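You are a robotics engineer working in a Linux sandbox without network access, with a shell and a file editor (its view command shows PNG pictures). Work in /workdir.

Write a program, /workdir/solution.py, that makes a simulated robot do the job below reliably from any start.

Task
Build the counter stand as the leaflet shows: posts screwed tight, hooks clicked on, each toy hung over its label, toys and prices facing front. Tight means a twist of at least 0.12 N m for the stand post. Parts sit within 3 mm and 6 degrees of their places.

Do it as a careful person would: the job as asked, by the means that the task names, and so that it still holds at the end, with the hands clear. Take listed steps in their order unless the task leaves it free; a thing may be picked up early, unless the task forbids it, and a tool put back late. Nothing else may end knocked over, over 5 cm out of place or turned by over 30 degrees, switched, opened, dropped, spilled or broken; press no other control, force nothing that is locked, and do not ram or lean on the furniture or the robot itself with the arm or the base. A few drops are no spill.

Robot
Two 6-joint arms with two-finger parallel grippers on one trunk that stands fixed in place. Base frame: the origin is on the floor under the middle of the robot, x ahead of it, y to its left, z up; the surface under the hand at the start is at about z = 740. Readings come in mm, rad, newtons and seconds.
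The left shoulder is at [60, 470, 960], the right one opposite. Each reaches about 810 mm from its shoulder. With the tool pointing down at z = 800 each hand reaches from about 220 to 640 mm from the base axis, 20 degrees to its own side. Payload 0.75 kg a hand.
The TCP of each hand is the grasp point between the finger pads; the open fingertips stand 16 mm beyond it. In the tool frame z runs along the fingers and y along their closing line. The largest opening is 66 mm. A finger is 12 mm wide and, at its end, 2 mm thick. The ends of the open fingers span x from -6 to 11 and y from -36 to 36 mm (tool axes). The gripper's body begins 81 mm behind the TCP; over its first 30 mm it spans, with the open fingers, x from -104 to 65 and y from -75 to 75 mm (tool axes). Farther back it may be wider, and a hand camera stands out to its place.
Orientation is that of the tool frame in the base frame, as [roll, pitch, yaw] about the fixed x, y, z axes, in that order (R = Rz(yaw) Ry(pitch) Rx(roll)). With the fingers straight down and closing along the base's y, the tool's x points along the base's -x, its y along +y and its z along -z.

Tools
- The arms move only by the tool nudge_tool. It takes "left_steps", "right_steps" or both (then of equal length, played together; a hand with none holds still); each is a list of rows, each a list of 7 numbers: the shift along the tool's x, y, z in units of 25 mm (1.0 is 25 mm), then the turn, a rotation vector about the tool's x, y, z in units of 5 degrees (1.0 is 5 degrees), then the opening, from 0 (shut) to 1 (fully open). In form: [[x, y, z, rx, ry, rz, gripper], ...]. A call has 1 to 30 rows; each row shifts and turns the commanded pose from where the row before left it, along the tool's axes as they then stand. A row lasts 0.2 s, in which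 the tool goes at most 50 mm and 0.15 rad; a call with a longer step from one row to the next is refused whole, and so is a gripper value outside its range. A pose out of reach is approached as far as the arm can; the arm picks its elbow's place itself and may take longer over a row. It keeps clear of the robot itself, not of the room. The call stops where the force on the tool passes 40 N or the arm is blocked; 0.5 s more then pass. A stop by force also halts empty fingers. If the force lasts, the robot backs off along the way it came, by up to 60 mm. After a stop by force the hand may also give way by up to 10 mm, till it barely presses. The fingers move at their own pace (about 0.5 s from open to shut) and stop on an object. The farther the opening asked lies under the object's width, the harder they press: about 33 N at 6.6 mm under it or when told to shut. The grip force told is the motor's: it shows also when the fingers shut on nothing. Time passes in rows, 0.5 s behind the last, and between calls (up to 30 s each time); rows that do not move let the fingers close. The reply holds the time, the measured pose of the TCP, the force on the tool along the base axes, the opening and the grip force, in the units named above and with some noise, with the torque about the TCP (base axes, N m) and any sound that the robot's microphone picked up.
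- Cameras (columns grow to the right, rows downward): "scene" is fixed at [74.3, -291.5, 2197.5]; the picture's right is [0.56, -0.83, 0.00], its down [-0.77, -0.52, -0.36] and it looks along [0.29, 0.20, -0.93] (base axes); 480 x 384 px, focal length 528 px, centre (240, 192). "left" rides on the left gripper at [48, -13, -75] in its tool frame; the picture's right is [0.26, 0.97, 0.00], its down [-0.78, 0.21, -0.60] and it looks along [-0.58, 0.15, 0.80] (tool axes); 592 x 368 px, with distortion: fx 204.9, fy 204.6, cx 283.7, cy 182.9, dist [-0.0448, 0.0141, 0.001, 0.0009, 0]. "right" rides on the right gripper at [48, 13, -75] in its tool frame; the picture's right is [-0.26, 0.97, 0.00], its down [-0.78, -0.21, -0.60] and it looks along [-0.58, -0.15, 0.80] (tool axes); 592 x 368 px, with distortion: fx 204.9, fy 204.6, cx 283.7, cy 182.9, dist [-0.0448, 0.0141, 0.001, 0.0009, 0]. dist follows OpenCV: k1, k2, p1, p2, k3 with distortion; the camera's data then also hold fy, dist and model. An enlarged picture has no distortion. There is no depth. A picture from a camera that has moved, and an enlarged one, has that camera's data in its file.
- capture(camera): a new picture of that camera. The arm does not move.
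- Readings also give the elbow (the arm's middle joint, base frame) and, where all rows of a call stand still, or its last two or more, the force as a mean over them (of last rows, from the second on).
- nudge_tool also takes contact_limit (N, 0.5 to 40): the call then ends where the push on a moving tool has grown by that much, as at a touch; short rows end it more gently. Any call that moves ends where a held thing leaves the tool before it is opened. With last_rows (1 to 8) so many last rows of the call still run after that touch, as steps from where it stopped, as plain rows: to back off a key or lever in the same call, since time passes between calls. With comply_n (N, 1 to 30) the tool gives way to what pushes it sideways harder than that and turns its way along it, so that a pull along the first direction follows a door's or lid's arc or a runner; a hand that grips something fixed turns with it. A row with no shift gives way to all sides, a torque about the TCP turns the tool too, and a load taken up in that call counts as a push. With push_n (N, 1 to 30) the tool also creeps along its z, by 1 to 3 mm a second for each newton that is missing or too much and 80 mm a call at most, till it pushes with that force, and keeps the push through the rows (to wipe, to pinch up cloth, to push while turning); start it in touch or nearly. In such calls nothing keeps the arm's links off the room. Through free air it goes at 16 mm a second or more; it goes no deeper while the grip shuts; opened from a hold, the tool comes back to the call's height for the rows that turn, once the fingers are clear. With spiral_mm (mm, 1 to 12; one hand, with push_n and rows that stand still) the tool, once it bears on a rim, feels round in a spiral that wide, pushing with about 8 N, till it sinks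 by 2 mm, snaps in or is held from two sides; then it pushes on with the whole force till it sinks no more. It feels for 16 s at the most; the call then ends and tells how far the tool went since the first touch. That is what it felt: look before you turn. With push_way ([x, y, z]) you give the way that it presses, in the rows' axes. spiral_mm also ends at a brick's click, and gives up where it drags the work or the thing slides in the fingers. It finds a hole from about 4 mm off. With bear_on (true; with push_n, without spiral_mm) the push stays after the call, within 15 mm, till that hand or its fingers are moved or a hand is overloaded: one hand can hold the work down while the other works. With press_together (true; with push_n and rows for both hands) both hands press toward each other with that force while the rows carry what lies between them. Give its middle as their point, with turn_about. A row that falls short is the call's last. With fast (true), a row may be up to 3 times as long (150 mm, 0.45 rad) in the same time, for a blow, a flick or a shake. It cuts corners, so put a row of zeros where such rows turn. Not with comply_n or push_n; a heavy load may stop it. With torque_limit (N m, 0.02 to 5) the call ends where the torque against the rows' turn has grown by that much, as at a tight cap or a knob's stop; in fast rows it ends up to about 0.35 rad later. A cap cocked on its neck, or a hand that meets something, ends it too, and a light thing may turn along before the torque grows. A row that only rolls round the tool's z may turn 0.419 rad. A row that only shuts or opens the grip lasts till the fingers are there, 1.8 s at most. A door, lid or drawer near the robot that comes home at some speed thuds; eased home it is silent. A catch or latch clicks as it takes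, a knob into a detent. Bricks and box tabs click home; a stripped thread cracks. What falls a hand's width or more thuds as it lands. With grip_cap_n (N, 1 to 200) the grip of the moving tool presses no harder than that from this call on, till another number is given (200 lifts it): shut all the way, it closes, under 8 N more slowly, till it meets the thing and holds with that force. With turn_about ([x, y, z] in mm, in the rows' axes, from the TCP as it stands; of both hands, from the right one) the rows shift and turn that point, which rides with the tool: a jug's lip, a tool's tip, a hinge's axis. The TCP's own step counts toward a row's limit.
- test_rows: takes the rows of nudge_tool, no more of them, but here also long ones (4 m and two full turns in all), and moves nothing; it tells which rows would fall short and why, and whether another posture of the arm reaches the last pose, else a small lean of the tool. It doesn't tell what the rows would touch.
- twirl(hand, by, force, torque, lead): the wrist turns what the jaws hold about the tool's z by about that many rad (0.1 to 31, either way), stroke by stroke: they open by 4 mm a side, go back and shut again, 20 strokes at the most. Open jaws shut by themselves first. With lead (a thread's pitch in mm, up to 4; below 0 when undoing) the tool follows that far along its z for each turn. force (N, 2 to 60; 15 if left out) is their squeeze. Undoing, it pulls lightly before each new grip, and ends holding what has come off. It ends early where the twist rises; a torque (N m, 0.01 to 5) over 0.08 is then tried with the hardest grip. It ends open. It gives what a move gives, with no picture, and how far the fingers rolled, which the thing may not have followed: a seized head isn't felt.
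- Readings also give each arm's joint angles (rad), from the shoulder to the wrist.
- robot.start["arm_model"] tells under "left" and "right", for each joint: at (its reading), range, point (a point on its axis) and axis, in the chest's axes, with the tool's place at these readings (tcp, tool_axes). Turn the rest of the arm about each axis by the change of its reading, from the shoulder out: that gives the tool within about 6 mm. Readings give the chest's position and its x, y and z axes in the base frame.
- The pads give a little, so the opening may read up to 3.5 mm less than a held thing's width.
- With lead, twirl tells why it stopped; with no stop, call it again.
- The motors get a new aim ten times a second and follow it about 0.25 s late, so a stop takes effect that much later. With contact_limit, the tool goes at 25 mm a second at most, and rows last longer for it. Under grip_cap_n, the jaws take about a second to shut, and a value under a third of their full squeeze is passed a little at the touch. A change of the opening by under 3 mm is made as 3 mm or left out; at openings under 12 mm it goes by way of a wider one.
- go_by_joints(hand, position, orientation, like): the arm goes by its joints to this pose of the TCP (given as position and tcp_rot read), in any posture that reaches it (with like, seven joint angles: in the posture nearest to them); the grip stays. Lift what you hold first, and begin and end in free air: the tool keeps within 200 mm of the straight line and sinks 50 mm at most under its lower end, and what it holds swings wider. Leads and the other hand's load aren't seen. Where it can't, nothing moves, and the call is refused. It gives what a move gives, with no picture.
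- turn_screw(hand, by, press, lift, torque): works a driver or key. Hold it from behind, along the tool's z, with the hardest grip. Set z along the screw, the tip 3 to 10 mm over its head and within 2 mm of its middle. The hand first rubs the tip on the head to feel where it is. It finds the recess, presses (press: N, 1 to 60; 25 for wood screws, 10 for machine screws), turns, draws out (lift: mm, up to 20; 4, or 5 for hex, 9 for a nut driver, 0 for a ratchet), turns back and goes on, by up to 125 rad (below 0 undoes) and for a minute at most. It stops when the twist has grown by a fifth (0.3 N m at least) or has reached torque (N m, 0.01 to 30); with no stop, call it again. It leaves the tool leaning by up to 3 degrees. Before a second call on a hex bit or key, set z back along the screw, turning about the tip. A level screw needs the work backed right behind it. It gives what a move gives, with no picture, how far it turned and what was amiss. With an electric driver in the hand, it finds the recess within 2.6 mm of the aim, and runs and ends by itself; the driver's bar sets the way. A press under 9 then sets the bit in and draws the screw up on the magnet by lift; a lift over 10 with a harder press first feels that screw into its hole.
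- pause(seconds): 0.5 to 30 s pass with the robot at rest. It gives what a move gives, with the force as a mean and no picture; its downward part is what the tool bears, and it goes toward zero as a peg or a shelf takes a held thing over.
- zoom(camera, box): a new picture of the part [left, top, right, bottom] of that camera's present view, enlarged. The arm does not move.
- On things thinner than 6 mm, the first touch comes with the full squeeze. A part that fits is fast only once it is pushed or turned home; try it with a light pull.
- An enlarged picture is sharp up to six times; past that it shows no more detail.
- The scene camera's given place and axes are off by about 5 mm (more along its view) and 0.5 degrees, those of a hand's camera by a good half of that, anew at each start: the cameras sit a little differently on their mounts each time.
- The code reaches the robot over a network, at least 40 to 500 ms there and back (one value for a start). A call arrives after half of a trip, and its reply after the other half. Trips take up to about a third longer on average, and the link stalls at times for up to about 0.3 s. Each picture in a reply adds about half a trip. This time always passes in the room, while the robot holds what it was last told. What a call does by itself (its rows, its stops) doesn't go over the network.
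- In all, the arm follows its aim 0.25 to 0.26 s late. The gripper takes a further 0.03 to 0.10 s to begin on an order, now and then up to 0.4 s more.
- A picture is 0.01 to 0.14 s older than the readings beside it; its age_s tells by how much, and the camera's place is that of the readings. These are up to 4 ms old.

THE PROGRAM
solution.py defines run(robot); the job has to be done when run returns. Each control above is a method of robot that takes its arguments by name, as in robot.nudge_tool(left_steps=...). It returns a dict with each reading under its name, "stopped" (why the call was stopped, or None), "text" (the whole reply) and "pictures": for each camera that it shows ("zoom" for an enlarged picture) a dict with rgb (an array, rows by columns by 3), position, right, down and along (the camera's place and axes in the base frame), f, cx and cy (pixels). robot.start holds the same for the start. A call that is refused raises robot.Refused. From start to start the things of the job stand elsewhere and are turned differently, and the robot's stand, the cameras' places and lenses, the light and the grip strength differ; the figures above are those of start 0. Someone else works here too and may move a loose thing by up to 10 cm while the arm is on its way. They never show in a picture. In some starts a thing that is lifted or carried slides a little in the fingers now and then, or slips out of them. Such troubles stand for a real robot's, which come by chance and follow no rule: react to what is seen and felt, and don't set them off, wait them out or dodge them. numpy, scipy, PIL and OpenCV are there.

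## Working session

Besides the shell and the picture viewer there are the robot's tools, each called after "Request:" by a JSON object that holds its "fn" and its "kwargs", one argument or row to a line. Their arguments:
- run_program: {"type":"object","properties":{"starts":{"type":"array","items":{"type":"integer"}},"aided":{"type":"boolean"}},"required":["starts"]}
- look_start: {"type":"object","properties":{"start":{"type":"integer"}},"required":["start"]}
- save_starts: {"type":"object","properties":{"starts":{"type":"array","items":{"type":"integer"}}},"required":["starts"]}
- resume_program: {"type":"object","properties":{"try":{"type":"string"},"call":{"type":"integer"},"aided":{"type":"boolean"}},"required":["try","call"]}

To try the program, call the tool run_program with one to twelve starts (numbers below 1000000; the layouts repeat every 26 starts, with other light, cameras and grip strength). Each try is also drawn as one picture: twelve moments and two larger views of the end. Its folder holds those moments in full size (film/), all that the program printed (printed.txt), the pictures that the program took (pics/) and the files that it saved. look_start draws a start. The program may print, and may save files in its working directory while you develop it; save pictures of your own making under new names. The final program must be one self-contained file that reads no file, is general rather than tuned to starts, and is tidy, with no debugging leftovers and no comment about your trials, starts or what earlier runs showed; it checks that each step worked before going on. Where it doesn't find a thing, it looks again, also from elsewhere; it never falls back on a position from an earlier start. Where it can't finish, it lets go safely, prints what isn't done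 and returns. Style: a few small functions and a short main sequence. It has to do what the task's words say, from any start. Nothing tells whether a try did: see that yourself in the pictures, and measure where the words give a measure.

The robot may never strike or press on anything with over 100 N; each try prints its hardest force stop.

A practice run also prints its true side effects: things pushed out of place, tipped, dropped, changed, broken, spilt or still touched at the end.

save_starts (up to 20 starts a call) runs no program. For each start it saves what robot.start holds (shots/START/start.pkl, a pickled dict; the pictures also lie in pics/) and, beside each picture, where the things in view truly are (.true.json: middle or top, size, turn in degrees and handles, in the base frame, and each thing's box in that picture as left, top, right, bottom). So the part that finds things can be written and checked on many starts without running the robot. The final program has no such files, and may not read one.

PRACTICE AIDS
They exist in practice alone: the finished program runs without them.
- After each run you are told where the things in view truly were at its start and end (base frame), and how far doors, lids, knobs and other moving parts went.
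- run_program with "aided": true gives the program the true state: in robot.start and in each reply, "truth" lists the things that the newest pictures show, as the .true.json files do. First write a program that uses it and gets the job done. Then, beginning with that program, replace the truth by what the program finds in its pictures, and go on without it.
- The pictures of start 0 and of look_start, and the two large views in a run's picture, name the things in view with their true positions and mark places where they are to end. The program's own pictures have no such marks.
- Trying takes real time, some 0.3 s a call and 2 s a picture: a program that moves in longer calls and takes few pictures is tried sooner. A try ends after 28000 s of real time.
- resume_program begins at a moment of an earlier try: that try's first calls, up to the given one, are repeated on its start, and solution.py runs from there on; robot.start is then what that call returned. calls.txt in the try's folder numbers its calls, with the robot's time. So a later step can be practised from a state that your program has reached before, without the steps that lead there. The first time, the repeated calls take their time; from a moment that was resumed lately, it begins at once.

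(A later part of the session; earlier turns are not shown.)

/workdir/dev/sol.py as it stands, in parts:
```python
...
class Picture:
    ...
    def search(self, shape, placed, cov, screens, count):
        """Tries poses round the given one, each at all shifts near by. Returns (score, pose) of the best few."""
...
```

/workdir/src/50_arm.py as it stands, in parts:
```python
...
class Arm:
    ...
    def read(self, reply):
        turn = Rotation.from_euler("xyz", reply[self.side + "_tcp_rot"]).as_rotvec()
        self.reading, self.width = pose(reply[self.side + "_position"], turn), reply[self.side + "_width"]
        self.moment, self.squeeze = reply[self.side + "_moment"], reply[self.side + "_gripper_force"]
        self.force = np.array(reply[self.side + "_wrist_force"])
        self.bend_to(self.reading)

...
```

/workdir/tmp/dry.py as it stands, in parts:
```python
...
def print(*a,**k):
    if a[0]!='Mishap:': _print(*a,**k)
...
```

View /workdir/tmp/a.jpg

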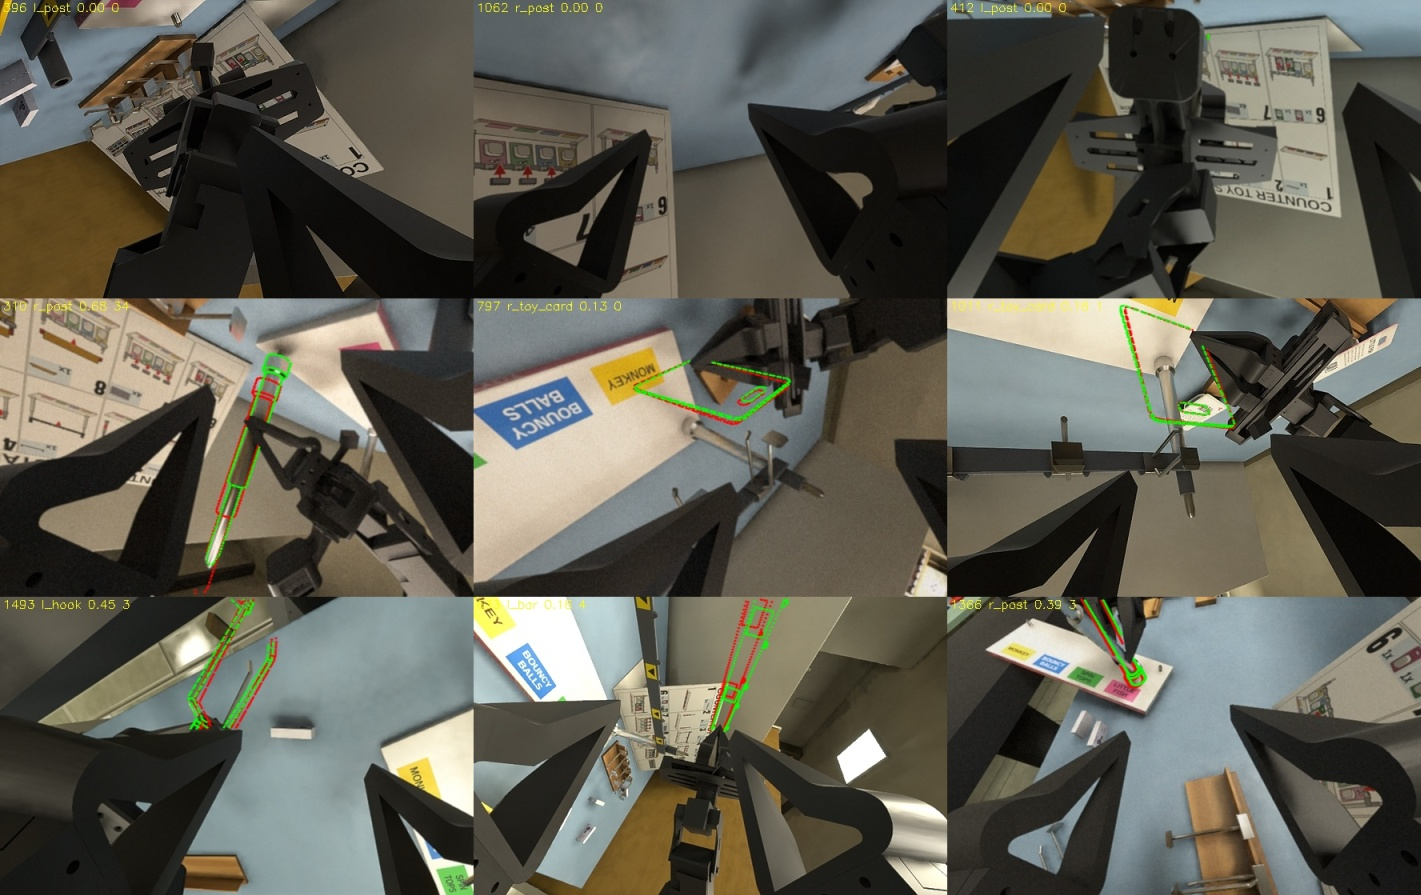

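```bash
cd /workdir && ./lg 040_start62 'INSTALL|PICK|GRIP|HANDOVER|SEAT|STEP|MISHAP|DOWN|fit|SITS|TEXT|move' 150 395 480 | head -90; echo; ./lg 040_start41 'INSTALL|PICK|GRIP|HANDOVER|SEAT|MISHAP|DOWN|fit|SITS|TEXT|move|PULL' 170 765 800;  echo; ./lg 040_start57 'INSTALL|PICK|GRIP|HANDOVER|SEAT|MISHAP|DOWN|fit|SITS|TEXT|move|PULL' 170 985 1012
```

```text
395 fit r_post ok 0.79 sur 0.5 inno [2.1 -1.4 -0.5 0.9 -0.5 0.5] at [365.1 -44.8 897.7]
396 fit l_post ok 0.70 sur 2.0 inno [-0.9 1 1 -0.5 0.4 0.2] at [365 -43.7 897.6]
398 move r 2 3.7s tcp [407.6 -77.9 879.6] miss [2.4 -1.3 -1.2] dq [-4.2 3.9 -4.2 -2.3 -0.2 0.2] F [0.9 0.5 -0.5] w 33.0
399 fit r_post ok 0.84 sur 2.0 inno [0.3 -1.6 0.9 0.2 0 0.2] at [365.1 -44.7 898.4]
400 move r 4 2.3s tcp [395.8 -67.8 860.3] miss [1.3 -1 1.2] dq [-2.1 -2.1 -1.8 -3.8 2 1] F [-0.1 -0.7 -0.4] w 33.0
401 move r 2 1.6s tcp [394.9 -67.3 858.3] miss [0.4 -0.5 -0.7] dq [-2.1 1.3 1.4 2.8 -0.7 -3.9] F [-0.8 -0.7 -1] w 33.0
402 fit r_post ok 0.81 sur 0.6 inno [0.5 -0.2 0.5 0 0 -0.4] at [365.3 -44.5 898.6]
403 move r 3 2.2s tcp [386.5 -59.2 845.6] miss [-0.6 0.5 1] dq [1.2 -3.2 2.7 1.6 -1.9 -4.3] F [1.4 1.2 0.6] w 33.0
404 GRIP post 20 19.0 32.8
406 move l 6 2.2s tcp [316.1 -21.7 925.1] miss [-1 2 1.5] dq [-0.9 -8.9 11.7 3.7 0.2 -10] F [0.1 0.3 1] w 33.0
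406 SEAT 1.3
407 move l 2 6.5s tcp [40.8 251.7 1121] miss [0.9 1.5 0.9] dq [4.9 4 -5.9 -1.4 15.3 -1.9] F [-0.2 1.3 -0.4] w 33.0
409 move r 3 9.1s tcp [565.9 -132.1 844.2] miss [-0.8 -1.7 -1.2] dq [-1.2 0.4 0.9 6.3 4.9 6] F [-1.5 -2.3 -0.4] w 19.0
410 move l 2 5.3s tcp [349.8 30.4 872.1] miss [-2.6 0.3 0.5] dq [-1.3 -8.3 4.1 -16.1 -12.7 9] F [-0.5 0.8 -0.7] w 33.0
412 fit l_post FAIL
413 fit r_post ok 0.72 sur 1.8 inno [3.4 8.9 3 -5.7 2.3 -0.5] at [581.2 -137.4 906.1]
414 fit s_base ok 0.99 sur 0.3 inno [-0.5 0 -0.1 -0.1 0 0] at [521.3 37.3 752.5]
415 fit l_post FAIL
415 fit l_base ok 0.78 sur 0.2 inno [0.3 0.2 0.3 0 0.1 0] at [521.3 37.2 752.5]
416 fit s_post ok 0.53 sur 1.6 inno [-0.5 -0.7 -0.1 0 -0.4 -1.2] at [580.9 -136.9 905.9]
416 fit s_base FAIL
417 move r 5 3.4s tcp [563.8 -130.3 817.8] miss [-0.1 -1.1 1.1] dq [-1 -2.3 -1.4 6.8 5 -5.1] F [-0.3 -1.2 0.1] w 19.0
418 move r 2 1.8s tcp [563.5 -129.4 814.6] miss [-0.4 -0.2 -2] dq [0.2 2.9 1.7 -1.7 -1.6 6.9] F [3.2 3.2 -2.4] w 19.0
419 move r 2 1.7s tcp [563.6 -129.4 814.9] miss [-0.3 -0.2 -1.7] dq [-0.2 0.8 4.9 -3.5 -4.6 6.5] F [-0.2 -1.8 -1.1] w 19.0
420 move r 2 1.6s tcp [563.6 -129.6 815.7] miss [-0.3 -0.4 -0.9] dq [-0.1 1.6 -0.8 2.5 1.4 -1.3] F [-0.3 0.1 -1.3] w 19.0
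421 fit l_post ok 0.67 sur 1.4 inno [-0.7 0.3 0.7 0.2 0.1 0] at [572.1 -132.4 878.5]
421 fit l_base ok 0.81 sur 0.4 inno [0 0.3 0 0 0 0.1] at [521.2 37.1 752.5]
422 fit r_post ok 0.74 sur 4.9 inno [-0.5 -1.1 -0.8 -0.3 0 0] at [572.3 -131.9 879.3]
422 fit r_base FAIL
423 fit s_post FAIL 0.33 sur 0.9 inno [0.7 -0.2 0 0 0 0] at [572.3 -131.9 879.3]
423 fit s_base ok 0.86 sur 0.1 inno [0 0.1 0 -0.1 0 0.1] at [521.1 37.2 752.4]
424 move r 3 2.6s tcp [564.8 -129.3 814.3] miss [0.4 0.7 -2.3] dq [0.7 10.6 -14.3 6.6 5.9 -3.9] F [3.1 3.2 -3] w 19.0
425 move r 2 1.6s tcp [564.1 -130.2 814.7] miss [-0.3 -0.2 -2] dq [-0.1 2.6 1.5 -0.9 -2.2 5.1] F [1.1 0.7 -2] w 19.0
426 move r 2 1.6s tcp [564.3 -130.4 816] miss [-0.1 -0.4 -0.6] dq [0.2 2.2 -1.8 1.1 3.1 -0.9] F [2.2 2.3 -3.5] w 19.0
427 move r 3 2.1s tcp [568.8 -128.9 813.8] miss [4.4 1.1 12.1] dq [-2.3 -13.2 -6.8 -14 7.1 -2.3] F [-1.9 -2.5 4.6] w 19.0
428 fit l_post ok 0.60 sur 1.2 inno [-1.7 -2.4 -0.9 1.9 -1.9 -0.1] at [572.1 -129.8 875.4]
428 fit l_base ok 0.98 sur 0.1 inno [0.2 0 0.1 0 -0.1 0] at [521.5 36.8 752.4]
429 fit r_post ok 0.94 sur 1.2 inno [-0.1 -0.6 -0.2 -0.8 0.5 -0.1] at [572.3 -129.5 876.5]
429 fit r_base ok 0.97 sur 2.2 inno [-0.3 -1.5 0.2 -0.1 0 -0.1] at [521.1 37.2 752.4]
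429 STEP 1 ([[-0.7, 5.4, 14.3]], [1.9, -1.0, -0.5]) [-1.9 -2.5 4.6]
430 move r 8 3.6s tcp [570.7 -130.8 813.5] miss [5.2 -0.4 11.9] dq [-5.8 -14.7 -5.5 -9.7 4.2 1.5] F [-0.8 -2.7 2.1] w 19.0
431 fit l_post ok 0.59 sur 0.5 inno [0.2 2.1 -0.2 -1.2 -0.3 0] at [575.4 -132.1 875]
431 fit l_base ok 0.98 sur 0.0 inno [0 0 0 0 0 0.] at [521.3 37.2 752.4]
432 fit r_post ok 0.91 sur 1.9 inno [0.9 1.1 -0.2 -1.3 1 -0.1] at [577.3 -132.6 875.8]
432 fit r_base ok 0.94 sur 0.2 inno [0 -0.3 0 0 0 -0.1] at [521.2 37.2 752.4]
432 STEP 1 ([[-0.1, 4.3, 13.9]], [-0.7, 0.2, -0.8]) [-0.8 -2.7 2.1]
433 move r 8 3.6s tcp [574.9 -133.4 812.1] miss [9.3 -2.9 10.4] dq [-15.2 -11.8 -5.6 -18.5 -7.9 -1.4] F [3.8 2.3 4.4] w 18.9
434 fit l_post ok 0.61 sur 1.8 inno [3.3 6.3 0 -3.7 1.8 -0.1] at [586.9 -138.1 873.5]
434 fit l_base ok 0.96 sur 0.0 inno [0.1 -0.1 -0.1 0 0 0] at [521.1 37.1 752.4]
435 fit r_post ok 0.91 sur 6.6 inno [0.7 0.3 -0.2 -1.5 1.4 1.6] at [587.5 -138.4 874.3]
435 fit r_base ok 1.00 sur 0.5 inno [0 0 -0.4 0 0.1 0] at [521.2 37.3 752.4]
435 STEP 1 ([[0.3, 3.4, 13.4]], [-6.3, 3.3, 0.4]) [3.8 2.3 4.4]
436 move r 2 2.1s tcp [571.9 -133.8 813.1] miss [0.3 -0.7 -3.6] dq [-1.8 6.5 -2.2 1.4 -3.2 4.9] F [3.3 4.1 -3.6] w 18.9
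437 move r 3 1.9s tcp [571.5 -134 824.2] miss [-0.2 -0.8 -2.5] dq [-0.4 4.8 -0.5 -0.5 1.3 3.2] F [-1.1 -1.2 -2.2] w 18.9
438 fit s_base ok 0.98 sur 0.2 inno [-0.5 -0.2 0 -0.1 0 0] at [520.9 37.7 752.4]
439 fit l_post ok 0.71 sur 0.7 inno [0.2 0.1 -0.5 0.2 0 0.3] at [584.1 -139.3 885]
439 fit l_base ok 0.74 sur 0.3 inno [0.2 0 -0.2 -0.1 0 -0.1] at [520.7 37.7 752.4]
440 fit s_post ok 0.94 sur 4.3 inno [0.9 -0.4 -0.1 0.2 0.4 -0.7] at [584 -140.1 884.9]
440 fit s_base ok 0.88 sur 0.5 inno [0.2 0.3 0 0 0 0.1] at [520.8 37.5 752.4]
441 move r 6 2.9s tcp [565.4 -129.7 816] miss [0 0.6 -0.6] dq [0.7 3.6 -7.9 7.3 2.5 -9.4] F [-0.9 -0.9 -0.3] w 18.9
442 fit l_post ok 0.87 sur 0.5 inno [0 0.4 -0.1 0.1 -0.1 0] at [571.5 -131.4 878.1]
442 fit l_base ok 0.97 sur 0.4 inno [0.2 0.2 -0.2 0 0.1 0.1] at [520.8 37.5 752.4]
443 fit r_post ok 0.95 sur 0.5 inno [0.1 0 -0.5 0.1 0 0.3] at [572.5 -131.3 878.8]
443 fit r_base FAIL
444 fit s_post ok 0.86 sur 2.2 inno [0.5 -0.8 -0.1 0.1 0.2 -0.1] at [571.9 -131.8 878.7]
444 fit s_base ok 0.90 sur 0.1 inno [0 0.1 0 0 0 0] at [520.7 37.5 752.4]
445 move r 2 2.4s tcp [566.2 -129.7 818] miss [0.6 0.7 1.3] dq [-0.7 -4.2 4.7 -6 -6.3 2.1] F [-0.1 -0.6 -1.2] w 18.9
446 move r 2 1.6s tcp [566.5 -129.8 818.1] miss [0.9 0.6 1.4] dq [-0.4 0 -3.4 -2.7 0.3 -0.2] F [-0.6 -0.6 -1.1] w 18.9
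447 move r 2 1.6s tcp [566.2 -129.7 817.4] miss [0.6 0.7 0.7] dq [-0.1 0.2 -2.3 -1.9 -1.2 4.1] F [-1.1 -0.2 -1.4] w 18.9
448 move r 3 2.3s tcp [566.4 -128.4 814.8] miss [0.8 1.9 13.1] dq [2.5 -20.2 -0.8 -0.3 11.7 -21.6] F [-9.9 -8.4 12.1] w 18.9
449 fit l_post ok 0.55 sur 0.2 inno [-0.6 -0.5 0.4 0.2 -0.1 0.3] at [571 -129.4 877.2]
449 fit l_base ok 1.00 sur 0.0 inno [0 -0.1 -0.1 0 0 0] at [520.4 37.4 752.4]
450 fit r_post ok 0.92 sur 1.0 inno [0.5 0.3 -0.3 -0.4 0.4 0.5] at [572.2 -129.5 877.8]
450 fit r_base FAIL
450 STEP 1 ([[-1.9, 2.3, 16.0]], [0.4, -0.5, 0.6]) [-9.9 -8.4 12.1]
451 move r 8 3.6s tcp [567.6 -126.7 814.2] miss [2 3.5 12.4] dq [1.4 -17 -9.8 5.3 5 -39.8] F [-8.1 -7.2 9.8] w 18.9
452 fit l_post ok 0.55 sur 0.1 inno [0.5 1.4 0.1 -0.7 0.2 0.1] at [574.6 -128.3 876.7]
452 fit l_base ok 1.00 sur 0.0 inno [0 0 0 0 0 -0.] at [520.4 37.4 752.4]
453 fit r_post ok 0.93 sur 0.9 inno [-0.4 -1 -0.3 0.5 -0.2 -0.1] at [574.6 -127.7 877.3]
453 fit r_base FAIL
453 STEP 1 ([[-3.0, 2.9, 15.5]], [-0.7, -0.7, 0.9]) [-8.1 -7.2 9.8]
454 move r 8 3.5s tcp [567.1 -127.4 814.4] miss [1.4 2.8 12.6] dq [1.5 -20.1 -3.3 3.4 4.9 -20.6] F [-6.5 -5.9 8] w 18.9
455 fit l_post ok 0.57 sur 0.1 inno [-0.8 -1.3 0.1 0.9 -0.6 0.1] at [571.7 -128.7 877]
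455 fit l_base ok 0.98 sur 0.0 inno [0.1 0 0 0 0 0] at [520.5 37.2 752.4]
456 fit r_post ok 0.87 sur 1.4 inno [0.7 0.6 -0.1 -0.4 0.5 0.5] at [572.8 -129.4 878.5]
456 fit r_base FAIL
456 STEP 1 ([[-2.9, 2.3, 16.7]], [0.1, -0.1, 0.8]) [-6.5 -5.9 8]
457 move r 3 2.4s tcp [565.2 -129.5 824.2] miss [-0.1 1 -1.7] dq [1.5 6.5 -6 -1 1.5 -1.6] F [-0.3 0.9 -2.6] w 18.9
458 fit s_base ok 0.98 sur 0.6 inno [-0.6 0.5 -0.2 -0.1 -0.1 0.1] at [521 37.8 752.4]
459 fit l_post ok 0.74 sur 1.4 inno [-0.3 0.2 -0.7 0.2 -0.1 0.1] at [570.5 -130.9 886.4]

765 move r 8 3.7s tcp [532.9 11.8 937.6] miss [-0.8 0.8 1.1] dq [0.8 1.4 -9.2 12.1 10 -6.9] F [-1.5 -1.9 -0.5] w 2.5
766 fit l_hook ok 0.63 sur 1.2 inno [0.6 0.5 0 -1.1 -1.1 1.5] at [528.6 15.8 918.5]
766 fit l_bar ok 0.74 sur 0.1 inno [0.1 -0.1 -0.2 0 0 -0.1] at [587.5 139.1 918.4]
767 fit r_hook ok 0.66 sur 1.3 inno [-0.6 -0.5 0.6 0 0.2 0] at [528.5 16.1 919]
767 fit r_bar ok 0.76 sur 0.6 inno [-0.4 0.2 0.2 -0.1 -0.1 -0.1] at [587.7 139.3 918.4]
769 move r 6 2.2s tcp [503.9 -1 966.7] miss [0.9 -1.2 -2.4] dq [-1.8 0.1 9.5 -9.8 -9.4 10.4] F [0.2 1.4 -0.8] w 16.5
770 fit l_bar ok 0.71 sur 0.0 inno [0.2 0.1 -0.1 0 0 0] at [587.6 139.2 918.4]
770 fit l_hook ok 0.68 sur 1.7 inno [1.2 1 -0.3 2 -3 0.5] at [528.9 15.2 917.9]
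771 fit r_bar ok 0.56 sur 0.3 inno [0.3 -0.1 0 0 -0.1 0.1] at [587.5 139.1 918.4]
771 fit r_hook ok 0.65 sur 2.0 inno [-0.7 0.2 -0.1 -0.4 0.3 -0.2] at [528.6 15.5 918.2]
771 SITS hook ([[1.3, 0.9, 1.3]], [1.7, -2.8, 0.2])
772 move r 3 6.6s tcp [44.9 -251.5 1114.9] miss [4.8 -1.6 -4.7] dq [-11.2 -1.3 17.1 -10.9 -2 1.3] F [-0.4 -1.3 -0.9] w 16.5
775 move l 2 7.6s tcp [562.3 24.2 973.7] miss [-1.6 0 4.2] dq [-1.6 -11.5 8.7 0.7 -1.4 -3.1] F [-7.3 4.6 -2.2] w 0.0
776 move l 5 1.9s tcp [564.3 22.6 940.6] miss [0.4 -1.3 0.8] dq [-2.2 1.8 -4.9 3.8 -2.5 -7.5] F [-2.5 0.6 -1.2] w 0.0
777 fit l_bar ok 0.73 sur 1.8 inno [0 0.2 0.8 0.3 -0.1 0.1] at [587.4 139 918.4]
777 fit l_hook ok 0.75 sur 1.7 inno [-0.2 -0.8 -0.4 -0.1 -0.2 0.1] at [528.4 15.7 918.3]
778 move l 2 1.9s tcp [564.6 23.4 935.8] miss [0.9 -0.7 0] dq [-0.5 1.6 -1.4 0.5 -5.6 0.4] F [4.9 -3.8 1.6] w 0.0
779 move l 2 1.8s tcp [564.7 23.3 935] miss [1 -0.8 7.1] dq [1.5 -8.2 -2.2 -7.9 -3 1] F [-3.9 3 2.1] w 0.0
780 TEXT ['heard: snap']
780 move l 8 2.3s tcp [564.7 24.2 934.1] miss [1 0.1 6.3] dq [2.3 -9.6 2.5 -6.9 -4.3 4.5] F [3.9 -3.3 2.8] w 0.0
781 move l 5 2.3s tcp [563.2 25.5 970.7] miss [-0.5 1.4 0.8] dq [2.5 -5 6.4 -4.5 1.9 7.3] F [-7.7 4.9 -2.1] w 0.0
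781 INSTALL toy card 8 0
781 PICK toy card 0 5 0 41 9.2 84 [-40.84 0 -46.78] [0.87 0 -0.5]
783 move l 3 6.8s tcp [308.1 647.7 795.7] miss [1.3 0.6 -3.5] dq [-0.8 19.4 -11.7 4.8 3.5 -9.3] F [-0.7 0.4 -1] w 26.9
784 fit l_toy_card ok 0.77 sur 0.6 inno [0 -0.7 0.3 -0.1 0.2 0] at [340.4 581.6 750.9]
785 move l 4 2.3s tcp [326.8 643.4 777.2] miss [1.5 -1.2 -2.5] dq [-3.3 14.2 -6 -0.8 6.5 2] F [0.4 0.9 -1.8] w 26.9
786 move l 2 1.6s tcp [325.9 643.3 778.9] miss [0.6 -1.3 -0.9] dq [-3.4 4.3 -0.2 -2.5 1.9 -2.8] F [-0.1 -0.3 -1.3] w 26.9
787 fit l_toy_card ok 0.82 sur 0.1 inno [0.1 -0.1 -0.2 0 -0.1 0.1] at [340.5 581.6 750.9]
788 move l 3 2.0s tcp [337.6 642.1 765.3] miss [-0.5 -1.1 -1.6] dq [0.8 6.3 -0.1 1.4 2.4 2.1] F [0.4 -0.9 -2.2] w 26.9
789 move l 2 1.8s tcp [338.9 641 767.2] miss [0.7 -2.2 0.2] dq [-4.5 -1 -0.5 10.3 0.5 -7.5] F [-0.5 -1.1 0.3] w 26.9
790 move l 2 1.6s tcp [338.3 642.4 766.1] miss [0.1 -0.8 -0.8] dq [-2.8 2.4 -0.2 -1.8 -1.3 0.9] F [-0.2 -0.6 -0.8] w 26.9
791 move l 5 2.2s tcp [367.2 640.5 794.7] miss [1.4 1.5 0.9] dq [2 2 -3.4 -5.6 5.8 8.3] F [0.4 0.5 -0.2] w 26.9
792 GRIP toy card 1.6 0.0 25.7
793 move l 6 2.4s tcp [368.2 640.9 836.1] miss [1.4 1.5 1.5] dq [-1.2 -2.3 -4.5 -0.3 -1.8 -5.7] F [0.8 1 -0.9] w 0.0
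793 SEAT 2.1
794 move l 3 4.0s tcp [495.3 316.6 820.2] miss [0.8 1 5] dq [2.6 -13.1 4.4 -1 0.7 -0.9] F [-3.8 -1.7 0.5] w 0.0
795 move r 2 5.4s tcp [428.4 185.7 1013.3] miss [-2 2.3 6.9] dq [2.6 0.2 -16.9 11.9 6.7 6.3] F [-1.3 -2.3 0.2] w 16.5
797 fit r_toy_card FAIL 0.13 sur 0.2 inno [-1.7 -0.7 0.7 0.8 -2.5 0] at [476.6 277.1 865.5]
798 fit l_toy_card ok 0.64 sur 6.5 inno [-7.7 8 6.2 -9.2 -6.4 0.5] at [484.7 283.3 871.5]
799 fit s_base ok 0.95 sur 0.3 inno [-0.5 0.6 -0.1 -0.1 0.1 -0.1] at [548.5 142.5 752.5]
800 fit r_toy_card FAIL 0.13 sur 0.6 inno [0.6 0.2 0.1 -0.1 -2.7 0.1] at [484.7 283.3 871.5]
800 fit r_hook ok 0.69 sur 2.2 inno [0.5 0.4 -0.3 -0.3 1.6 -0.2] at [549.9 269.9 919]

985 move r 2 1.8s tcp [560.7 -89.7 934.6] miss [0 -0.1 3.8] dq [0.5 -5.5 -1.8 -2.1 3.2 0.6] F [-1 -1.2 0.9] w 0.0
986 TEXT ['heard: snap']
986 move r 8 2.7s tcp [559.4 -90.7 934] miss [-1.4 -1.1 3.2] dq [1.3 -9.2 5.7 -4.7 4.1 2.1] F [-2.8 -2 -0.4] w 0.0
987 move r 5 2.3s tcp [559.2 -89.6 974.6] miss [-1.5 0.1 1.9] dq [0.9 -5.9 4.1 2.6 1.8 -3.7] F [-2.2 -1.3 -0.9] w 0.0
987 INSTALL toy card 9 0
987 PICK toy card 0 5 0 41 8.8 36 [-40.84 0 -46.78] [0.87 0 -0.5]
989 move r 2 10.2s tcp [42.3 -250.2 1117] miss [2.1 -0.3 -2.6] dq [-9.2 -2.9 11.3 0.7 -7.1 -12.9] F [0.6 0.7 1.6] w 0.0
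992 move l 2 9.5s tcp [533.7 537.8 803.7] miss [-6.3 7.4 3.9] dq [7.8 -17 25.5 -8.6 26.9 6.3] F [1.2 -0.9 -0.8] w 27.0
993 move l 3 1.7s tcp [535.6 534.6 800.9] miss [-4.4 4.2 1] dq [5.2 -8.2 16.3 0.6 14.6 0.5] F [0.5 -0.3 -0.3] w 27.0
994 move l 2 1.9s tcp [536.7 533.7 800.9] miss [-3.3 3.3 1.1] dq [4.2 -7.3 12.1 -3.5 9.4 0.1] F [-0.7 0.2 -0.2] w 27.0
995 move l 2 1.7s tcp [538.6 532.8 801.2] miss [-1.4 2.4 1.3] dq [3.4 -4.8 6.2 -0.5 6.3 3.7] F [1.3 0 -1] w 27.0
996 fit l_toy_card ok 0.76 sur 0.3 inno [-0.1 -0.6 0.1 0 -0.1 0.2] at [599.8 487.2 752.1]
997 move l 4 2.5s tcp [555.4 538.4 780.4] miss [-2.4 1.5 -0.2] dq [0.6 -2.6 8.2 -7.2 8.2 8.2] F [-1.1 -1.3 0.1] w 27.0
998 move l 2 1.8s tcp [556.7 538.4 780.9] miss [-1.2 1.5 0.3] dq [0.5 -2.3 2.3 -22.7 2.5 17.7] F [1.6 -0.2 -1] w 27.0
999 move l 2 1.6s tcp [558.2 538.1 782.1] miss [0.3 1.2 1.6] dq [1.4 -2.3 2.3 8.8 7.3 -5.2] F [0.4 -0.9 0] w 27.0
1000 move l 2 1.7s tcp [557.2 538.9 780.8] miss [-0.7 2.1 0.2] dq [1.5 -0.7 1 -18.1 4.2 6.9] F [0.1 0.4 -2.3] w 27.0
1001 fit l_toy_card ok 0.85 sur 0.2 inno [0.4 -0.2 -0.2 0 0 0.1] at [600 487.3 752]
1002 move l 3 2.2s tcp [570.7 544.6 769.8] miss [0.5 3.3 2.1] dq [4.6 -3.2 -0.5 -8.6 4.3 4.4] F [0.3 0.9 -0.5] w 27.0
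1003 move l 2 1.7s tcp [569.9 542.9 767.9] miss [-0.2 1.6 0.2] dq [3.1 -0.4 0.6 2.4 1.1 -0.2] F [-0.8 -0.4 -0.7] w 27.0
1004 move l 5 2.7s tcp [595.8 552.7 797.7] miss [-0.1 0.5 1.9] dq [1 -4.3 5.6 38.3 5.4 -35.3] F [0.8 0.6 -0.9] w 27.0
1005 GRIP toy card 1.6 0.0 22.0
1006 move l 6 3.4s tcp [596.4 550.6 839.9] miss [0.2 -1.9 1.9] dq [-0.1 -5.3 6.6 70.5 -6.8 -73.2] F [-1.1 -0.8 -1.2] w 0.0
1006 SEAT 0.8
1008 move l 3 13.5s tcp [481.9 215.9 813.4] miss [9.7 1.2 -1.1] dq [1 4.1 -7.1 -30.7 -29.2 44.2] F [-0.9 0.1 0.2] w 0.0
1009 move r 2 5.2s tcp [415.5 133.8 976.3] miss [0.1 1 3.6] dq [0.9 2.3 -14.2 0.7 7.4 -2.7] F [2.3 4.1 0.5] w 0.0
1011 fit r_toy_card FAIL 0.16 sur 0.9 inno [1.4 0.2 -0.3 -0.2 -2.6 -0.6] at [464.3 174.5 857.7]
1012 fit l_toy_card FAIL 0.26 sur 0.2 inno [0.3 -0.4 -0.4 -0.7 0.7 -1.4] at [464.3 173.6 857.8]
```

```bash
cd /workdir && cat > tmp/pk_stats.py <<'E'
import glob,re,collections,sys
rows=[]
for f in sorted(sum((glob.glob('runs/%s*/log.txt'%r) for r in sys.argv[1:]),[])):
    L=open(f).read().split('\n')
    for i,l in enumerate(L):
        m=re.search(r'PICK toy card (\d) (\d) 0 (\d+) (\S+) (\d+) (.*)',l)
        if not m: continue
        w=fit=None;pull=''
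        for x in L[i+1:i+70]:
            if 'MISHAP' in x: fit=x[-60:];break
            if 'PULL' in x: pull='PULL'
            g=re.search(r'GRIP toy card \S+ (\S+)',x)
            if g and w is None: w=g[1]
            elif w and ' fit ' in x: fit=re.sub(r' +',' ',x.split('card ')[1].split(' at ')[0]);break
        rows.append((int(m[2]),int(m[3]),re.sub(r' +',' ',m[6]),m[4],m[5],'w',w,fit,pull,f[5:16],l[1:5]))
for r in sorted(rows,key=lambda r:r[:2]): print(*r)
E
python tmp/pk_stats.py 038 039 040 | cut -c1-190
```

```text
0 0 [-17.51 0. 50.54] [-0.71 0. -0.71] inf 0 w None 2969s c104] MISHAP no hand gets at the toy card [65.2, 65.9]  039_start70 1313
0 0 [-17.51 0. 50.54] [-0.71 0. -0.71] inf 0 w None 2974s c104] MISHAP no hand gets at the toy card [65.2, 65.9]  039_start70 1315
0 0 [-17.51 0. 50.54] [-0.71 0. -0.71] inf 0 w None 2974s c105] MISHAP no hand gets at the toy card [65.2, 65.9]  039_start70 1316
0 0 [-17.51 0. 50.54] [-0.71 0. -0.71] inf 0 w None 2974s c105] MISHAP no hand gets at the toy card [65.2, 65.9]  039_start70 1317
0 0 [-17.51 0. 50.54] [-0.71 0. -0.71] inf 0 w None 2974s c105] MISHAP no hand gets at the toy card [65.2, 65.9]  039_start70 1318
0 0 [-17.51 0. 50.54] [-0.71 0. -0.71] inf 0 w None 2974s c106] MISHAP no hand gets at the toy card [65.2, 65.9]  039_start70 1319
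0 0 [-17.51 0. 50.54] [-0.71 0. -0.71] inf 0 w None 2974s c106] MISHAP no hand gets at the toy card [65.2, 65.9]  039_start70 1320
0 0 [-17.51 0. 50.54] [-0.71 0. -0.71] inf 0 w None 3849s c301] MISHAP no hand gets at the toy card [14.6, 66.0]  040_start45 1787
0 0 [-17.51 0. 50.54] [-0.71 0. -0.71] inf 0 w None 3865s c302] MISHAP no hand gets at the toy card [14.6, 66.0]  040_start45 1791
0 0 [-17.51 0. 50.54] [-0.71 0. -0.71] inf 0 w None 3865s c302] MISHAP no hand gets at the toy card [14.6, 66.0]  040_start45 1792
0 0 [-17.51 0. 50.54] [-0.71 0. -0.71] inf 0 w None 3865s c302] MISHAP no hand gets at the toy card [14.6, 66.0]  040_start45 1793
0 0 [-17.51 0. 50.54] [-0.71 0. -0.71] inf 0 w None 3865s c303] MISHAP no hand gets at the toy card [14.6, 66.0]  040_start45 1794
0 0 [-17.51 0. 50.54] [-0.71 0. -0.71] inf 0 w None 3910s c305] MISHAP no hand gets at the toy card [14.2, 66.0]  040_start45 1815
0 0 [-17.51 0. 50.54] [-0.71 0. -0.71] inf 0 w None 3923s c305] MISHAP no hand gets at the toy card [14.2, 66.0]  040_start45 1818
0 0 [-17.51 0. 50.54] [-0.71 0. -0.71] inf 0 w None 3957s c307] MISHAP no hand gets at the toy card [17.3, 66.0]  040_start45 1836
0 0 [-17.51 0. 50.54] [-0.71 0. -0.71] inf 0 w None 3964s c307] MISHAP no hand gets at the toy card [17.3, 66.0]  040_start45 1838
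0 0 [-17.51 0. 50.54] [-0.71 0. -0.71] inf 0 w None 3964s c307] MISHAP no hand gets at the toy card [17.3, 66.0]  040_start45 1839
0 0 [-17.51 0. 50.54] [-0.71 0. -0.71] inf 0 w None 3964s c307] MISHAP no hand gets at the toy card [17.3, 66.0]  040_start45 1840
0 0 [-17.51 0. 50.54] [-0.71 0. -0.71] inf 0 w None 3997s c309] MISHAP no hand gets at the toy card [17.3, 66.0]  040_start45 1856
0 0 [-17.51 0. 50.54] [-0.71 0. -0.71] inf 0 w None 4005s c309] MISHAP no hand gets at the toy card [17.3, 66.0]  040_start45 1858
0 10 [-27.22 0. 56.11] [ 0.5 0. -0.87] 1.2 75 w None 7s c87] MISHAP the toy card is not where it was [15.1, 66.1]  040_start41 830 
0 10 [-27.22 0. 56.11] [ 0.5 0. -0.87] 1.5 232 w 0.2 ok share 0.62 sur 0.8 inno [-1.5 1. -2.4 -0.3 0.2 0.3]  040_start60 890 
0 29 [-35.11 0. 33.22] [ 0.87 0. -0.5 ] 1.4 59 w None s c119] MISHAP the toy card is not where it was [14.9, 65.9]  040_start58 1237
0 102 [35.12 0. 33.18] [-0.97 0. 0.26] 7.4 79 w None s c279] MISHAP the toy card is not where it was [14.9, 66.0]  040_start45 1600
1 9 [-31.58 0. 54.3 ] [ 0.26 0. -0.97] 2.2 97 w 0.0 FAIL share 0.22 sur 0.2 inno [ 2.8 0.4 -0.2 0.4 -2.5 -0.3]  040_start58 1092
3 7 [-29.5 0. 55.5] [ 0. 0. -1.] 8.3 82 w 3.1 ok share 0.79 sur 0.1 inno [-0.2 0.2 1.1 -0.2 -1. 0.1]  040_start41 1014
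3 7 [-29.5 0. 55.5] [ 0. 0. -1.] 7.6 128 w 2.9 ok share 0.78 sur 1.8 inno [ 3.7 0.1 3.4 -0.6 1.4 0.7]  040_start57 1233
3 7 [-29.5 0. 55.5] [ 0. 0. -1.] 7.0 52 w 3.0 ok share 0.82 sur 0.2 inno [ 1.2 0.5 1.8 0.2 -1.6 -0.4]  040_start58 1374
3 7 [-29.5 0. 55.5] [ 0. 0. -1.] 7.6 92 w 2.7 ok share 0.88 sur 1.1 inno [ 0.1 1.9 1.5 0.1 -0.7 0.3]  040_start62 1191
3 9 [-31.58 0. 54.3 ] [ 0.26 0. -0.97] 5.0 60 w None op); the commanded pose is now the measured one [24.2, 66.0]  039_start66 1130
3 9 [-31.58 0. 54.3 ] [ 0.26 0. -0.97] 5.0 60 w None s c124] MISHAP the toy card is not where it was [24.5, 66.0]  039_start66 1136
3 19 [-34.5 0. 43.5] [ 1. 0. -0.] 8.7 37 w 0.4 ok share 0.83 sur 0.7 inno [-1.9 0.9 -5.2 0.4 3.5 -0.2]  039_start66 1240
3 19 [-34.5 0. 43.5] [ 1. 0. -0.] 4.5 17 w 0.3 ok share 0.80 sur 1.3 inno [ 1.2 2.1 -3.7 0. 2.2 1.2]  039_start76 933 
3 33 [-34.5 0. 28.5] [ 1. 0. -0.] 4.5 88 w 0.0 ok share 0.63 sur 0.9 inno [ 2. 0.7 -0.2 -0.3 2.5 -0.2]  040_start41 899 
3 33 [-34.5 0. 28.5] [ 1. 0. -0.] 12.5 42 w 0.0 ok share 0.91 sur 1.5 inno [ 3.2 -1. 0.5 -0.3 2.7 0.3]  040_start41 935 
3 33 [-34.5 0. 28.5] [ 1. 0. -0.] 12.0 76 w 0.4 ok share 0.83 sur 19.3 inno [ 3.8 -6. -7.1 -3.5 -12.8 0.3]  040_start57 1087
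3 35 [-33.3 0. 26.42] [0.97 0. 0.26] 10.4 35 w 0.4 ok share 0.89 sur 0.8 inno [ 4.7 -0.8 0.9 -0.5 -2. -0.1]  040_start62 1133
3 53 [-32.22 0. -59.84] [0.5 0. 0.87] 10.2 57 w 3.2 ok share 0.53 sur 0.6 inno [-0.1 -1.1 3.4 0.2 -1. -1.6]  040_start58 1314
3 74 [22.5 0. 55.5] [ 0. 0. -1.] 2.6 38 w 2.5 FAIL share 0.03 sur 0.1 inno [-1.5 -0.1 0.1 0.3 -0. 0. ] PULL 039_start53 688 
3 100 [34.5 0. 35.5] [-1. 0. -0.] 3.2 78 w 0.5 FAIL share 0.73 sur 44.2 inno [ 20.7 -11.7 -4.4 -6.9 14.1 -3.8]  040_start45 206 
3 112 [ 40.5 0. -45.5] [-1. 0. -0.] 9.8 27 w 0.1 ok share 0.90 sur 0.2 inno [ 2.7 -0.2 2.1 -0.1 2.8 -0.2]  040_start52 1682
3 118 [ 39.9 0. -53.95] [-0.71 0. 0.71] 10.5 97 w 2.5 ok share 0.89 sur 0.2 inno [ 2.4 -0.4 -0.2 -0. 1. 0.1]  040_start60 1010
4 8 [-24.82 0. 56.12] [ 0.26 0. -0.97] 4.4 51 w 3.4 ok share 0.61 sur 0.8 inno [ 3.7 0.2 -1.5 -0.3 -4.3 0.2]  040_start41 838 
4 8 [-24.82 0. 56.12] [ 0.26 0. -0.97] 7.3 26 w 2.9 ok share 0.76 sur 0.9 inno [-0. 0.8 0.6 0.1 -3.5 -0.2]  040_start60 1072
4 10 [-27.22 0. 56.11] [ 0.5 0. -0.87] 3.3 52 w 4.3 ok share 0.72 sur 0.4 inno [-3.4 0.8 -1.1 0.2 1.3 -0. ]  040_start58 1270
4 14 [-31.61 0. 54.28] [ 0.87 0. -0.5 ] 3.5 64 w None 0s c67] MISHAP the toy card is not where it was [17.6, 24.2]  040_start48 208 
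4 14 [-31.61 0. 54.28] [ 0.87 0. -0.5 ] 3.6 129 w 2.7 FAIL share 0.16 sur 0.2 inno [ 1.6 0.2 -1.2 0.5 -1.6 -0.5]  040_start58 896 
4 18 [-34.5 0. 50.5] [ 1. 0. -0.] 7.6 69 w 1.4 ok share 0.63 sur 0.7 inno [-6.2 -0. -2.2 -0.6 3.5 -0.4]  039_start70 1023
4 18 [-34.5 0. 50.5] [ 1. 0. -0.] 3.0 36 w 0.4 FAIL share 0.52 sur 31.6 inno [-14.4 -6.8 -7.8 -10.4 -7.3 10.7]  040_start38 150 
4 18 [-34.5 0. 50.5] [ 1. 0. -0.] 13.7 88 w 0.5 ok share 0.89 sur 3.1 inno [ 5.7 -1.9 -5. -0.6 1.2 -0.2]  040_start45 1705
4 32 [-34.5 0. 35.5] [ 1. 0. -0.] 7.2 92 w 0.0 ok share 0.75 sur 1.1 inno [-4.6 -0.1 -4.1 -0.5 1.3 0.1]  039_start66 1164
4 85 [35.12 0. 45.82] [-0.97 0. -0.26] 9.8 25 w 1.0  the left arm cannot follow a straight line here [1.0, 66.0]  040_start45 1634
4 101 [34.5 0. 28.5] [-1. 0. -0.] 2.7 93 w 0.0 FAIL share 0.17 sur 2.1 inno [ 0.6 -2.6 0.8 -1.2 0.5 6.2]  040_start43 205 
4 109 [ 40.84 0. -46.78] [-0.87 0. -0.5 ] 12.2 40 w None s c225] MISHAP the toy card is not where it was [24.0, 65.8]  040_start52 1539
4 127 [ 23.9 0. -58.24] [0.26 0. 0.97] 12.0 98 w 1.0 ok share 0.76 sur 0.8 inno [-6.8 1.1 -2.4 0.1 -6.4 -1.5]  039_start66 923 
5 9 [-31.58 0. 54.3 ] [ 0.26 0. -0.97] 4.8 53 w 5.7 ok share 0.72 sur 1.0 inno [ 4.4 0.8 0.5 -0.6 -5. 0.3]  040_start62 1016
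5 35 [-33.3 0. 26.42] [0.97 0. 0.26] 3.2 71 w 0.7 ok share 0.67 sur 20.8 inno [ -4.7 -15.7 0.2 -10.6 -8.5 1.6]  040_start45 1795
5 41 [-40.84 0. -46.78] [ 0.87 0. -0.5 ] 9.2 84 w 0.0 FAIL share 0.13 sur 0.2 inno [-1.7 -0.7 0.7 0.8 -2.5 0. ]  040_start41 781 
5 41 [-40.84 0. -46.78] [ 0.87 0. -0.5 ] 8.8 36 w 0.0 FAIL share 0.16 sur 0.9 inno [ 1.4 0.2 -0.3 -0.2 -2.6 -0.6]  040_start57 987 
5 51 [-34.95 0. -58.9 ] [0.71 0. 0.71] 14.5 3 w 5.1 ok share 0.91 sur 1.7 inno [-2.8 -0.1 -1.8 0.2 -5.4 0.2]  040_start58 1011
5 114 [ 41.05 0. -48.34] [-0.97 0. 0.26] 10.1 7 w 4.3 ok share 0.66 sur 0.7 inno [ 0. -1. 0.9 -0. 2.2 -0.4]  039_start70 963 
5 116 [ 40.84 0. -51.22] [-0.87 0. 0.5 ] 4.5 4 w 2.7 FAIL share 0.65 sur 33.5 inno [ 11.7 -17.6 -17.5 -1.8 7.8 -0.1] PULL 040_start48 240 
5 116 [ 40.84 0. -51.22] [-0.87 0. 0.5 ] 14.1 2 w 2.9 ok share 0.81 sur 3.7 inno [10. -0.6 5.2 -2.1 10.6 0.2]  040_start57 1173
6 4 [-20.42 0. 54.3 ] [-0.26 0. -0.97] 4.2 6 w 3.5 FAIL share 0.35 sur 0.0 inno [-0.5 -0.2 0.2 0.5 0.5 -0. ]  040_start43 227 
6 8 [-24.82 0. 56.12] [ 0.26 0. -0.97] 5.7 163 w 6.1 ok share 0.61 sur 3.6 inno [-0.7 -0.2 3.4 0.2 -7.8 -0.5]  039_start66 1008
6 8 [-24.82 0. 56.12] [ 0.26 0. -0.97] 5.5 132 w 4.5 ok share 0.70 sur 3.5 inno [-0.6 0.2 4.4 0.4 -7.7 0.1]  039_start76 969 
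6 8 [-24.82 0. 56.12] [ 0.26 0. -0.97] 4.6 90 w 4.8 ok share 0.75 sur 1.3 inno [ 2.3 0.3 3.3 0. -6.5 -0.3]  039_start76 1090
6 8 [-24.82 0. 56.12] [ 0.26 0. -0.97] 5.0 117 w 5.7 ok share 0.71 sur 3.2 inno [ 0.8 1.3 4.7 0.6 -7.8 -0.8]  040_start52 1603
6 8 [-24.82 0. 56.12] [ 0.26 0. -0.97] 5.5 36 w 6.1 ok share 0.66 sur 0.9 inno [ 1.9 2.1 2.3 0.7 -3.2 0.2]  040_start57 1052
6 10 [-27.22 0. 56.11] [ 0.5 0. -0.87] 5.8 57 w 7.9 ok share 0.73 sur 2.6 inno [ 3.8 -2.2 -0.4 -2.3 2.1 -2. ]  039_start70 850 
6 10 [-27.22 0. 56.11] [ 0.5 0. -0.87] 6.7 44 w 5.1 ok share 0.74 sur 0.6 inno [ 2. -0.7 -2.7 -0.5 0.5 -0.3]  039_start76 1230
6 10 [-27.22 0. 56.11] [ 0.5 0. -0.87] 3.4 46 w 6.0 ok share 0.63 sur 0.6 inno [-0.3 1.2 -2.3 0.1 1.1 -0. ]  040_start52 1568
6 10 [-27.22 0. 56.11] [ 0.5 0. -0.87] 7.0 149 w None s c251] MISHAP the toy card is not where it was [26.8, 14.2]  040_start52 1740
6 10 [-27.22 0. 56.11] [ 0.5 0. -0.87] 7.0 139 w 8.2 ok share 0.67 sur 0.7 inno [-3.2 -0.1 -0.1 -0.7 -0.6 0.4]  040_start52 1771
6 16 [-33.3 0. 52.58] [ 0.97 0. -0.26] 12.4 78 w 1.1 ok share 0.94 sur 0.4 inno [-4.1 -0.5 -4.3 -0.6 4. 0.4]  040_start62 1056
6 60 [-27.78 0. -59.84] [-0.5 0. 0.87] 5.7 6 w None [763 1544s c71] MISHAP the left hand is held up [26.9, 65.8]  039_start59 756 
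6 101 [34.5 0. 28.5] [-1. 0. -0.] 15.7 21 w 0.1 ok share 0.84 sur 1.3 inno [-1.1 -0.1 0.7 -0.1 -4.9 0.2]  040_start60 933 
6 133 [43.5 0. -8.5] [-1. 0. -0.] 5.6 9 w None 1s c63] MISHAP the toy card is not where it was [27.6, 65.7]  039_start54 739 
6 135 [ 40.08 0. -14.28] [-0.87 0. 0.5 ] 12.6 40 w 1.8 ok share 0.70 sur 3.6 inno [ -5.5 1.5 -13.8 0.4 -13. -1. ]  039_start70 791 
```

```bash
cd /workdir && grep -l "left the tool" runs/*/log.txt; for f in $(grep -l "left the tool" runs/03[5-9]*/log.txt runs/04*/log.txt); do echo == $f; grep -B7 -m2 "MISHAP.*left the tool" $f | sed -E 's/ +/ /g' | cut -c1-230; done
```

```text
runs/033_start0/log.txt
runs/039_start56/log.txt
runs/039_start59/log.txt
runs/040_start38/log.txt
runs/040_start43/log.txt
runs/040_start48/log.txt
runs/040_start81/log.txt
== runs/039_start56/log.txt
[638 1268s c50] fit l_base FAIL share 0.36 sur 2.6 inno [-1.5 0.7 0.2 0. 0.1 -1.9] at [493.1 -9.5 752.5]
[639 1268s c50] fit r_base FAIL share 0.34 sur 2.8 inno [-0.4 3.7 1.1 0.1 0. -1.7] at [493.1 -9.5 752.5]
[641 1271s c50] TEXT ['stopped in row 6 (left hand): the force on the tool passed its limit at 40 N (the readings are from after the stop); the commanded pose is now the measured one']
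[641 1271s c50] CHECKPOINT 641
[641 1271s c50] INSTALL bar 2 1
[641 1271s c50] SEAT 0.7
[643 1274s c50] TEXT ['stopped in row 6 (left hand): the held thing left the tool; the commanded pose is now the measured one']
[643 1274s c50] MISHAP stopped in row 6 (left hand): the held thing left the tool; the commanded pose is now the measured one [0.0, 65.5]
== runs/039_start59/log.txt
== runs/040_start38/log.txt
== runs/040_start43/log.txt
== runs/040_start48/log.txt
[770 1621s c177] fit l_base ok share 0.85 sur 0.6 inno [-0.3 0.4 -0.1 -0.1 -0.1 -0. ] at [392.2 -46.5 752.5]
[771 1624s c177] move l 3 2.5s tcp [509.5 85.5 772. ] miss [-0.3 -0.4 1. ] dq [-1.7 -2.2 0.9 3.3 0.7 -1.9] F [-2.1 1.7 0.3] w 25.1
[773 1627s c177] move l 4 2.3s tcp [508.6 85.6 772. ] miss [-12.6 -22.6 0.9] dq [-40. 2.9 -5.6 -12.5 -16.5 2.3] F [ 1.8 -9.6 -0.9] w 7.1
[774 1630s c177] move l 7 3.0s tcp [504.6 91.3 772.3] miss [-27.7 -39.3 1.3] dq [-78.3 -0.7 -1.2 -15. -9.4 -4.7] F [ -0.5 -12.4 -0.1] w 7.1
[775 1634s c177] move l 9 3.4s tcp [499. 106.6 771.9] miss [-34.1 -49.1 1. ] dq [-99.3 -2. 2.6 -21.4 -11.7 -2.8] F [ -6. -12.9 1.4] w 7.3
[775 1634s c177] ASTRAY [-0.56 0.83 1.29 -0.08 0.76 0.12] [-0.66 0.83 1.29 -0.1 0.75 0.12] ['t: 1633.7', 'left_position: [502.8, 107.7, 771.3]', 'left_tcp_rot: [-3.088, 0.279, 2.433]', 'left_wrist_force: [-6.0, -12.9, 1.4]', 'left
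[777 1637s c177] TEXT ['stopped in row 3 (left hand): the held thing left the tool; the commanded pose is now the measured one']
[777 1637s c177] MISHAP stopped in row 3 (left hand): the held thing left the tool; the commanded pose is now the measured one [21.3, 65.9]
== runs/040_start81/log.txt
[520 1216s c59] fit l_bar ok share 0.79 sur 1.4 inno [ 0.2 -0.5 -0.5 -0.5 -0. -0.4] at [366.7 86.2 765.8]
[521 1219s c59] move l 4 2.7s tcp [354.8 98.6 775.1] miss [-2. 0. -1.5] dq [-2.5 2.4 1.3 -1.1 1.8 -1. ] F [-0.4 0.5 0.3] w 16.8
[522 1221s c59] move l 2 1.8s tcp [356.9 99. 776.3] miss [ 0.1 0.4 -0.3] dq [ 1.9 1.4 -1.9 -1.5 4.8 4.5] F [-0.4 -0.5 0.1] w 16.8
[523 1221s c59] fit l_bar ok share 0.67 sur 0.7 inno [-0.3 -0.1 -0.3 -0.3 0. -0.1] at [366.7 86.3 765.7]
[524 1223s c59] move l 3 2.5s tcp [355. 93.1 760.3] miss [-1.7 0.6 0.7] dq [-1.6 -3.7 3.3 3.8 4.2 -8.4] F [-1. 1. 0.5] w 16.8
[525 1224s c59] GRIP bar 3.5 3.5 33.0
[526 1227s c59] TEXT ['stopped in row 8 (left hand): the held thing left the tool; the commanded pose is now the measured one']
[526 1227s c59] MISHAP stopped in row 8 (left hand): the held thing left the tool; the commanded pose is now the measured one [0.0, 33.1]
```

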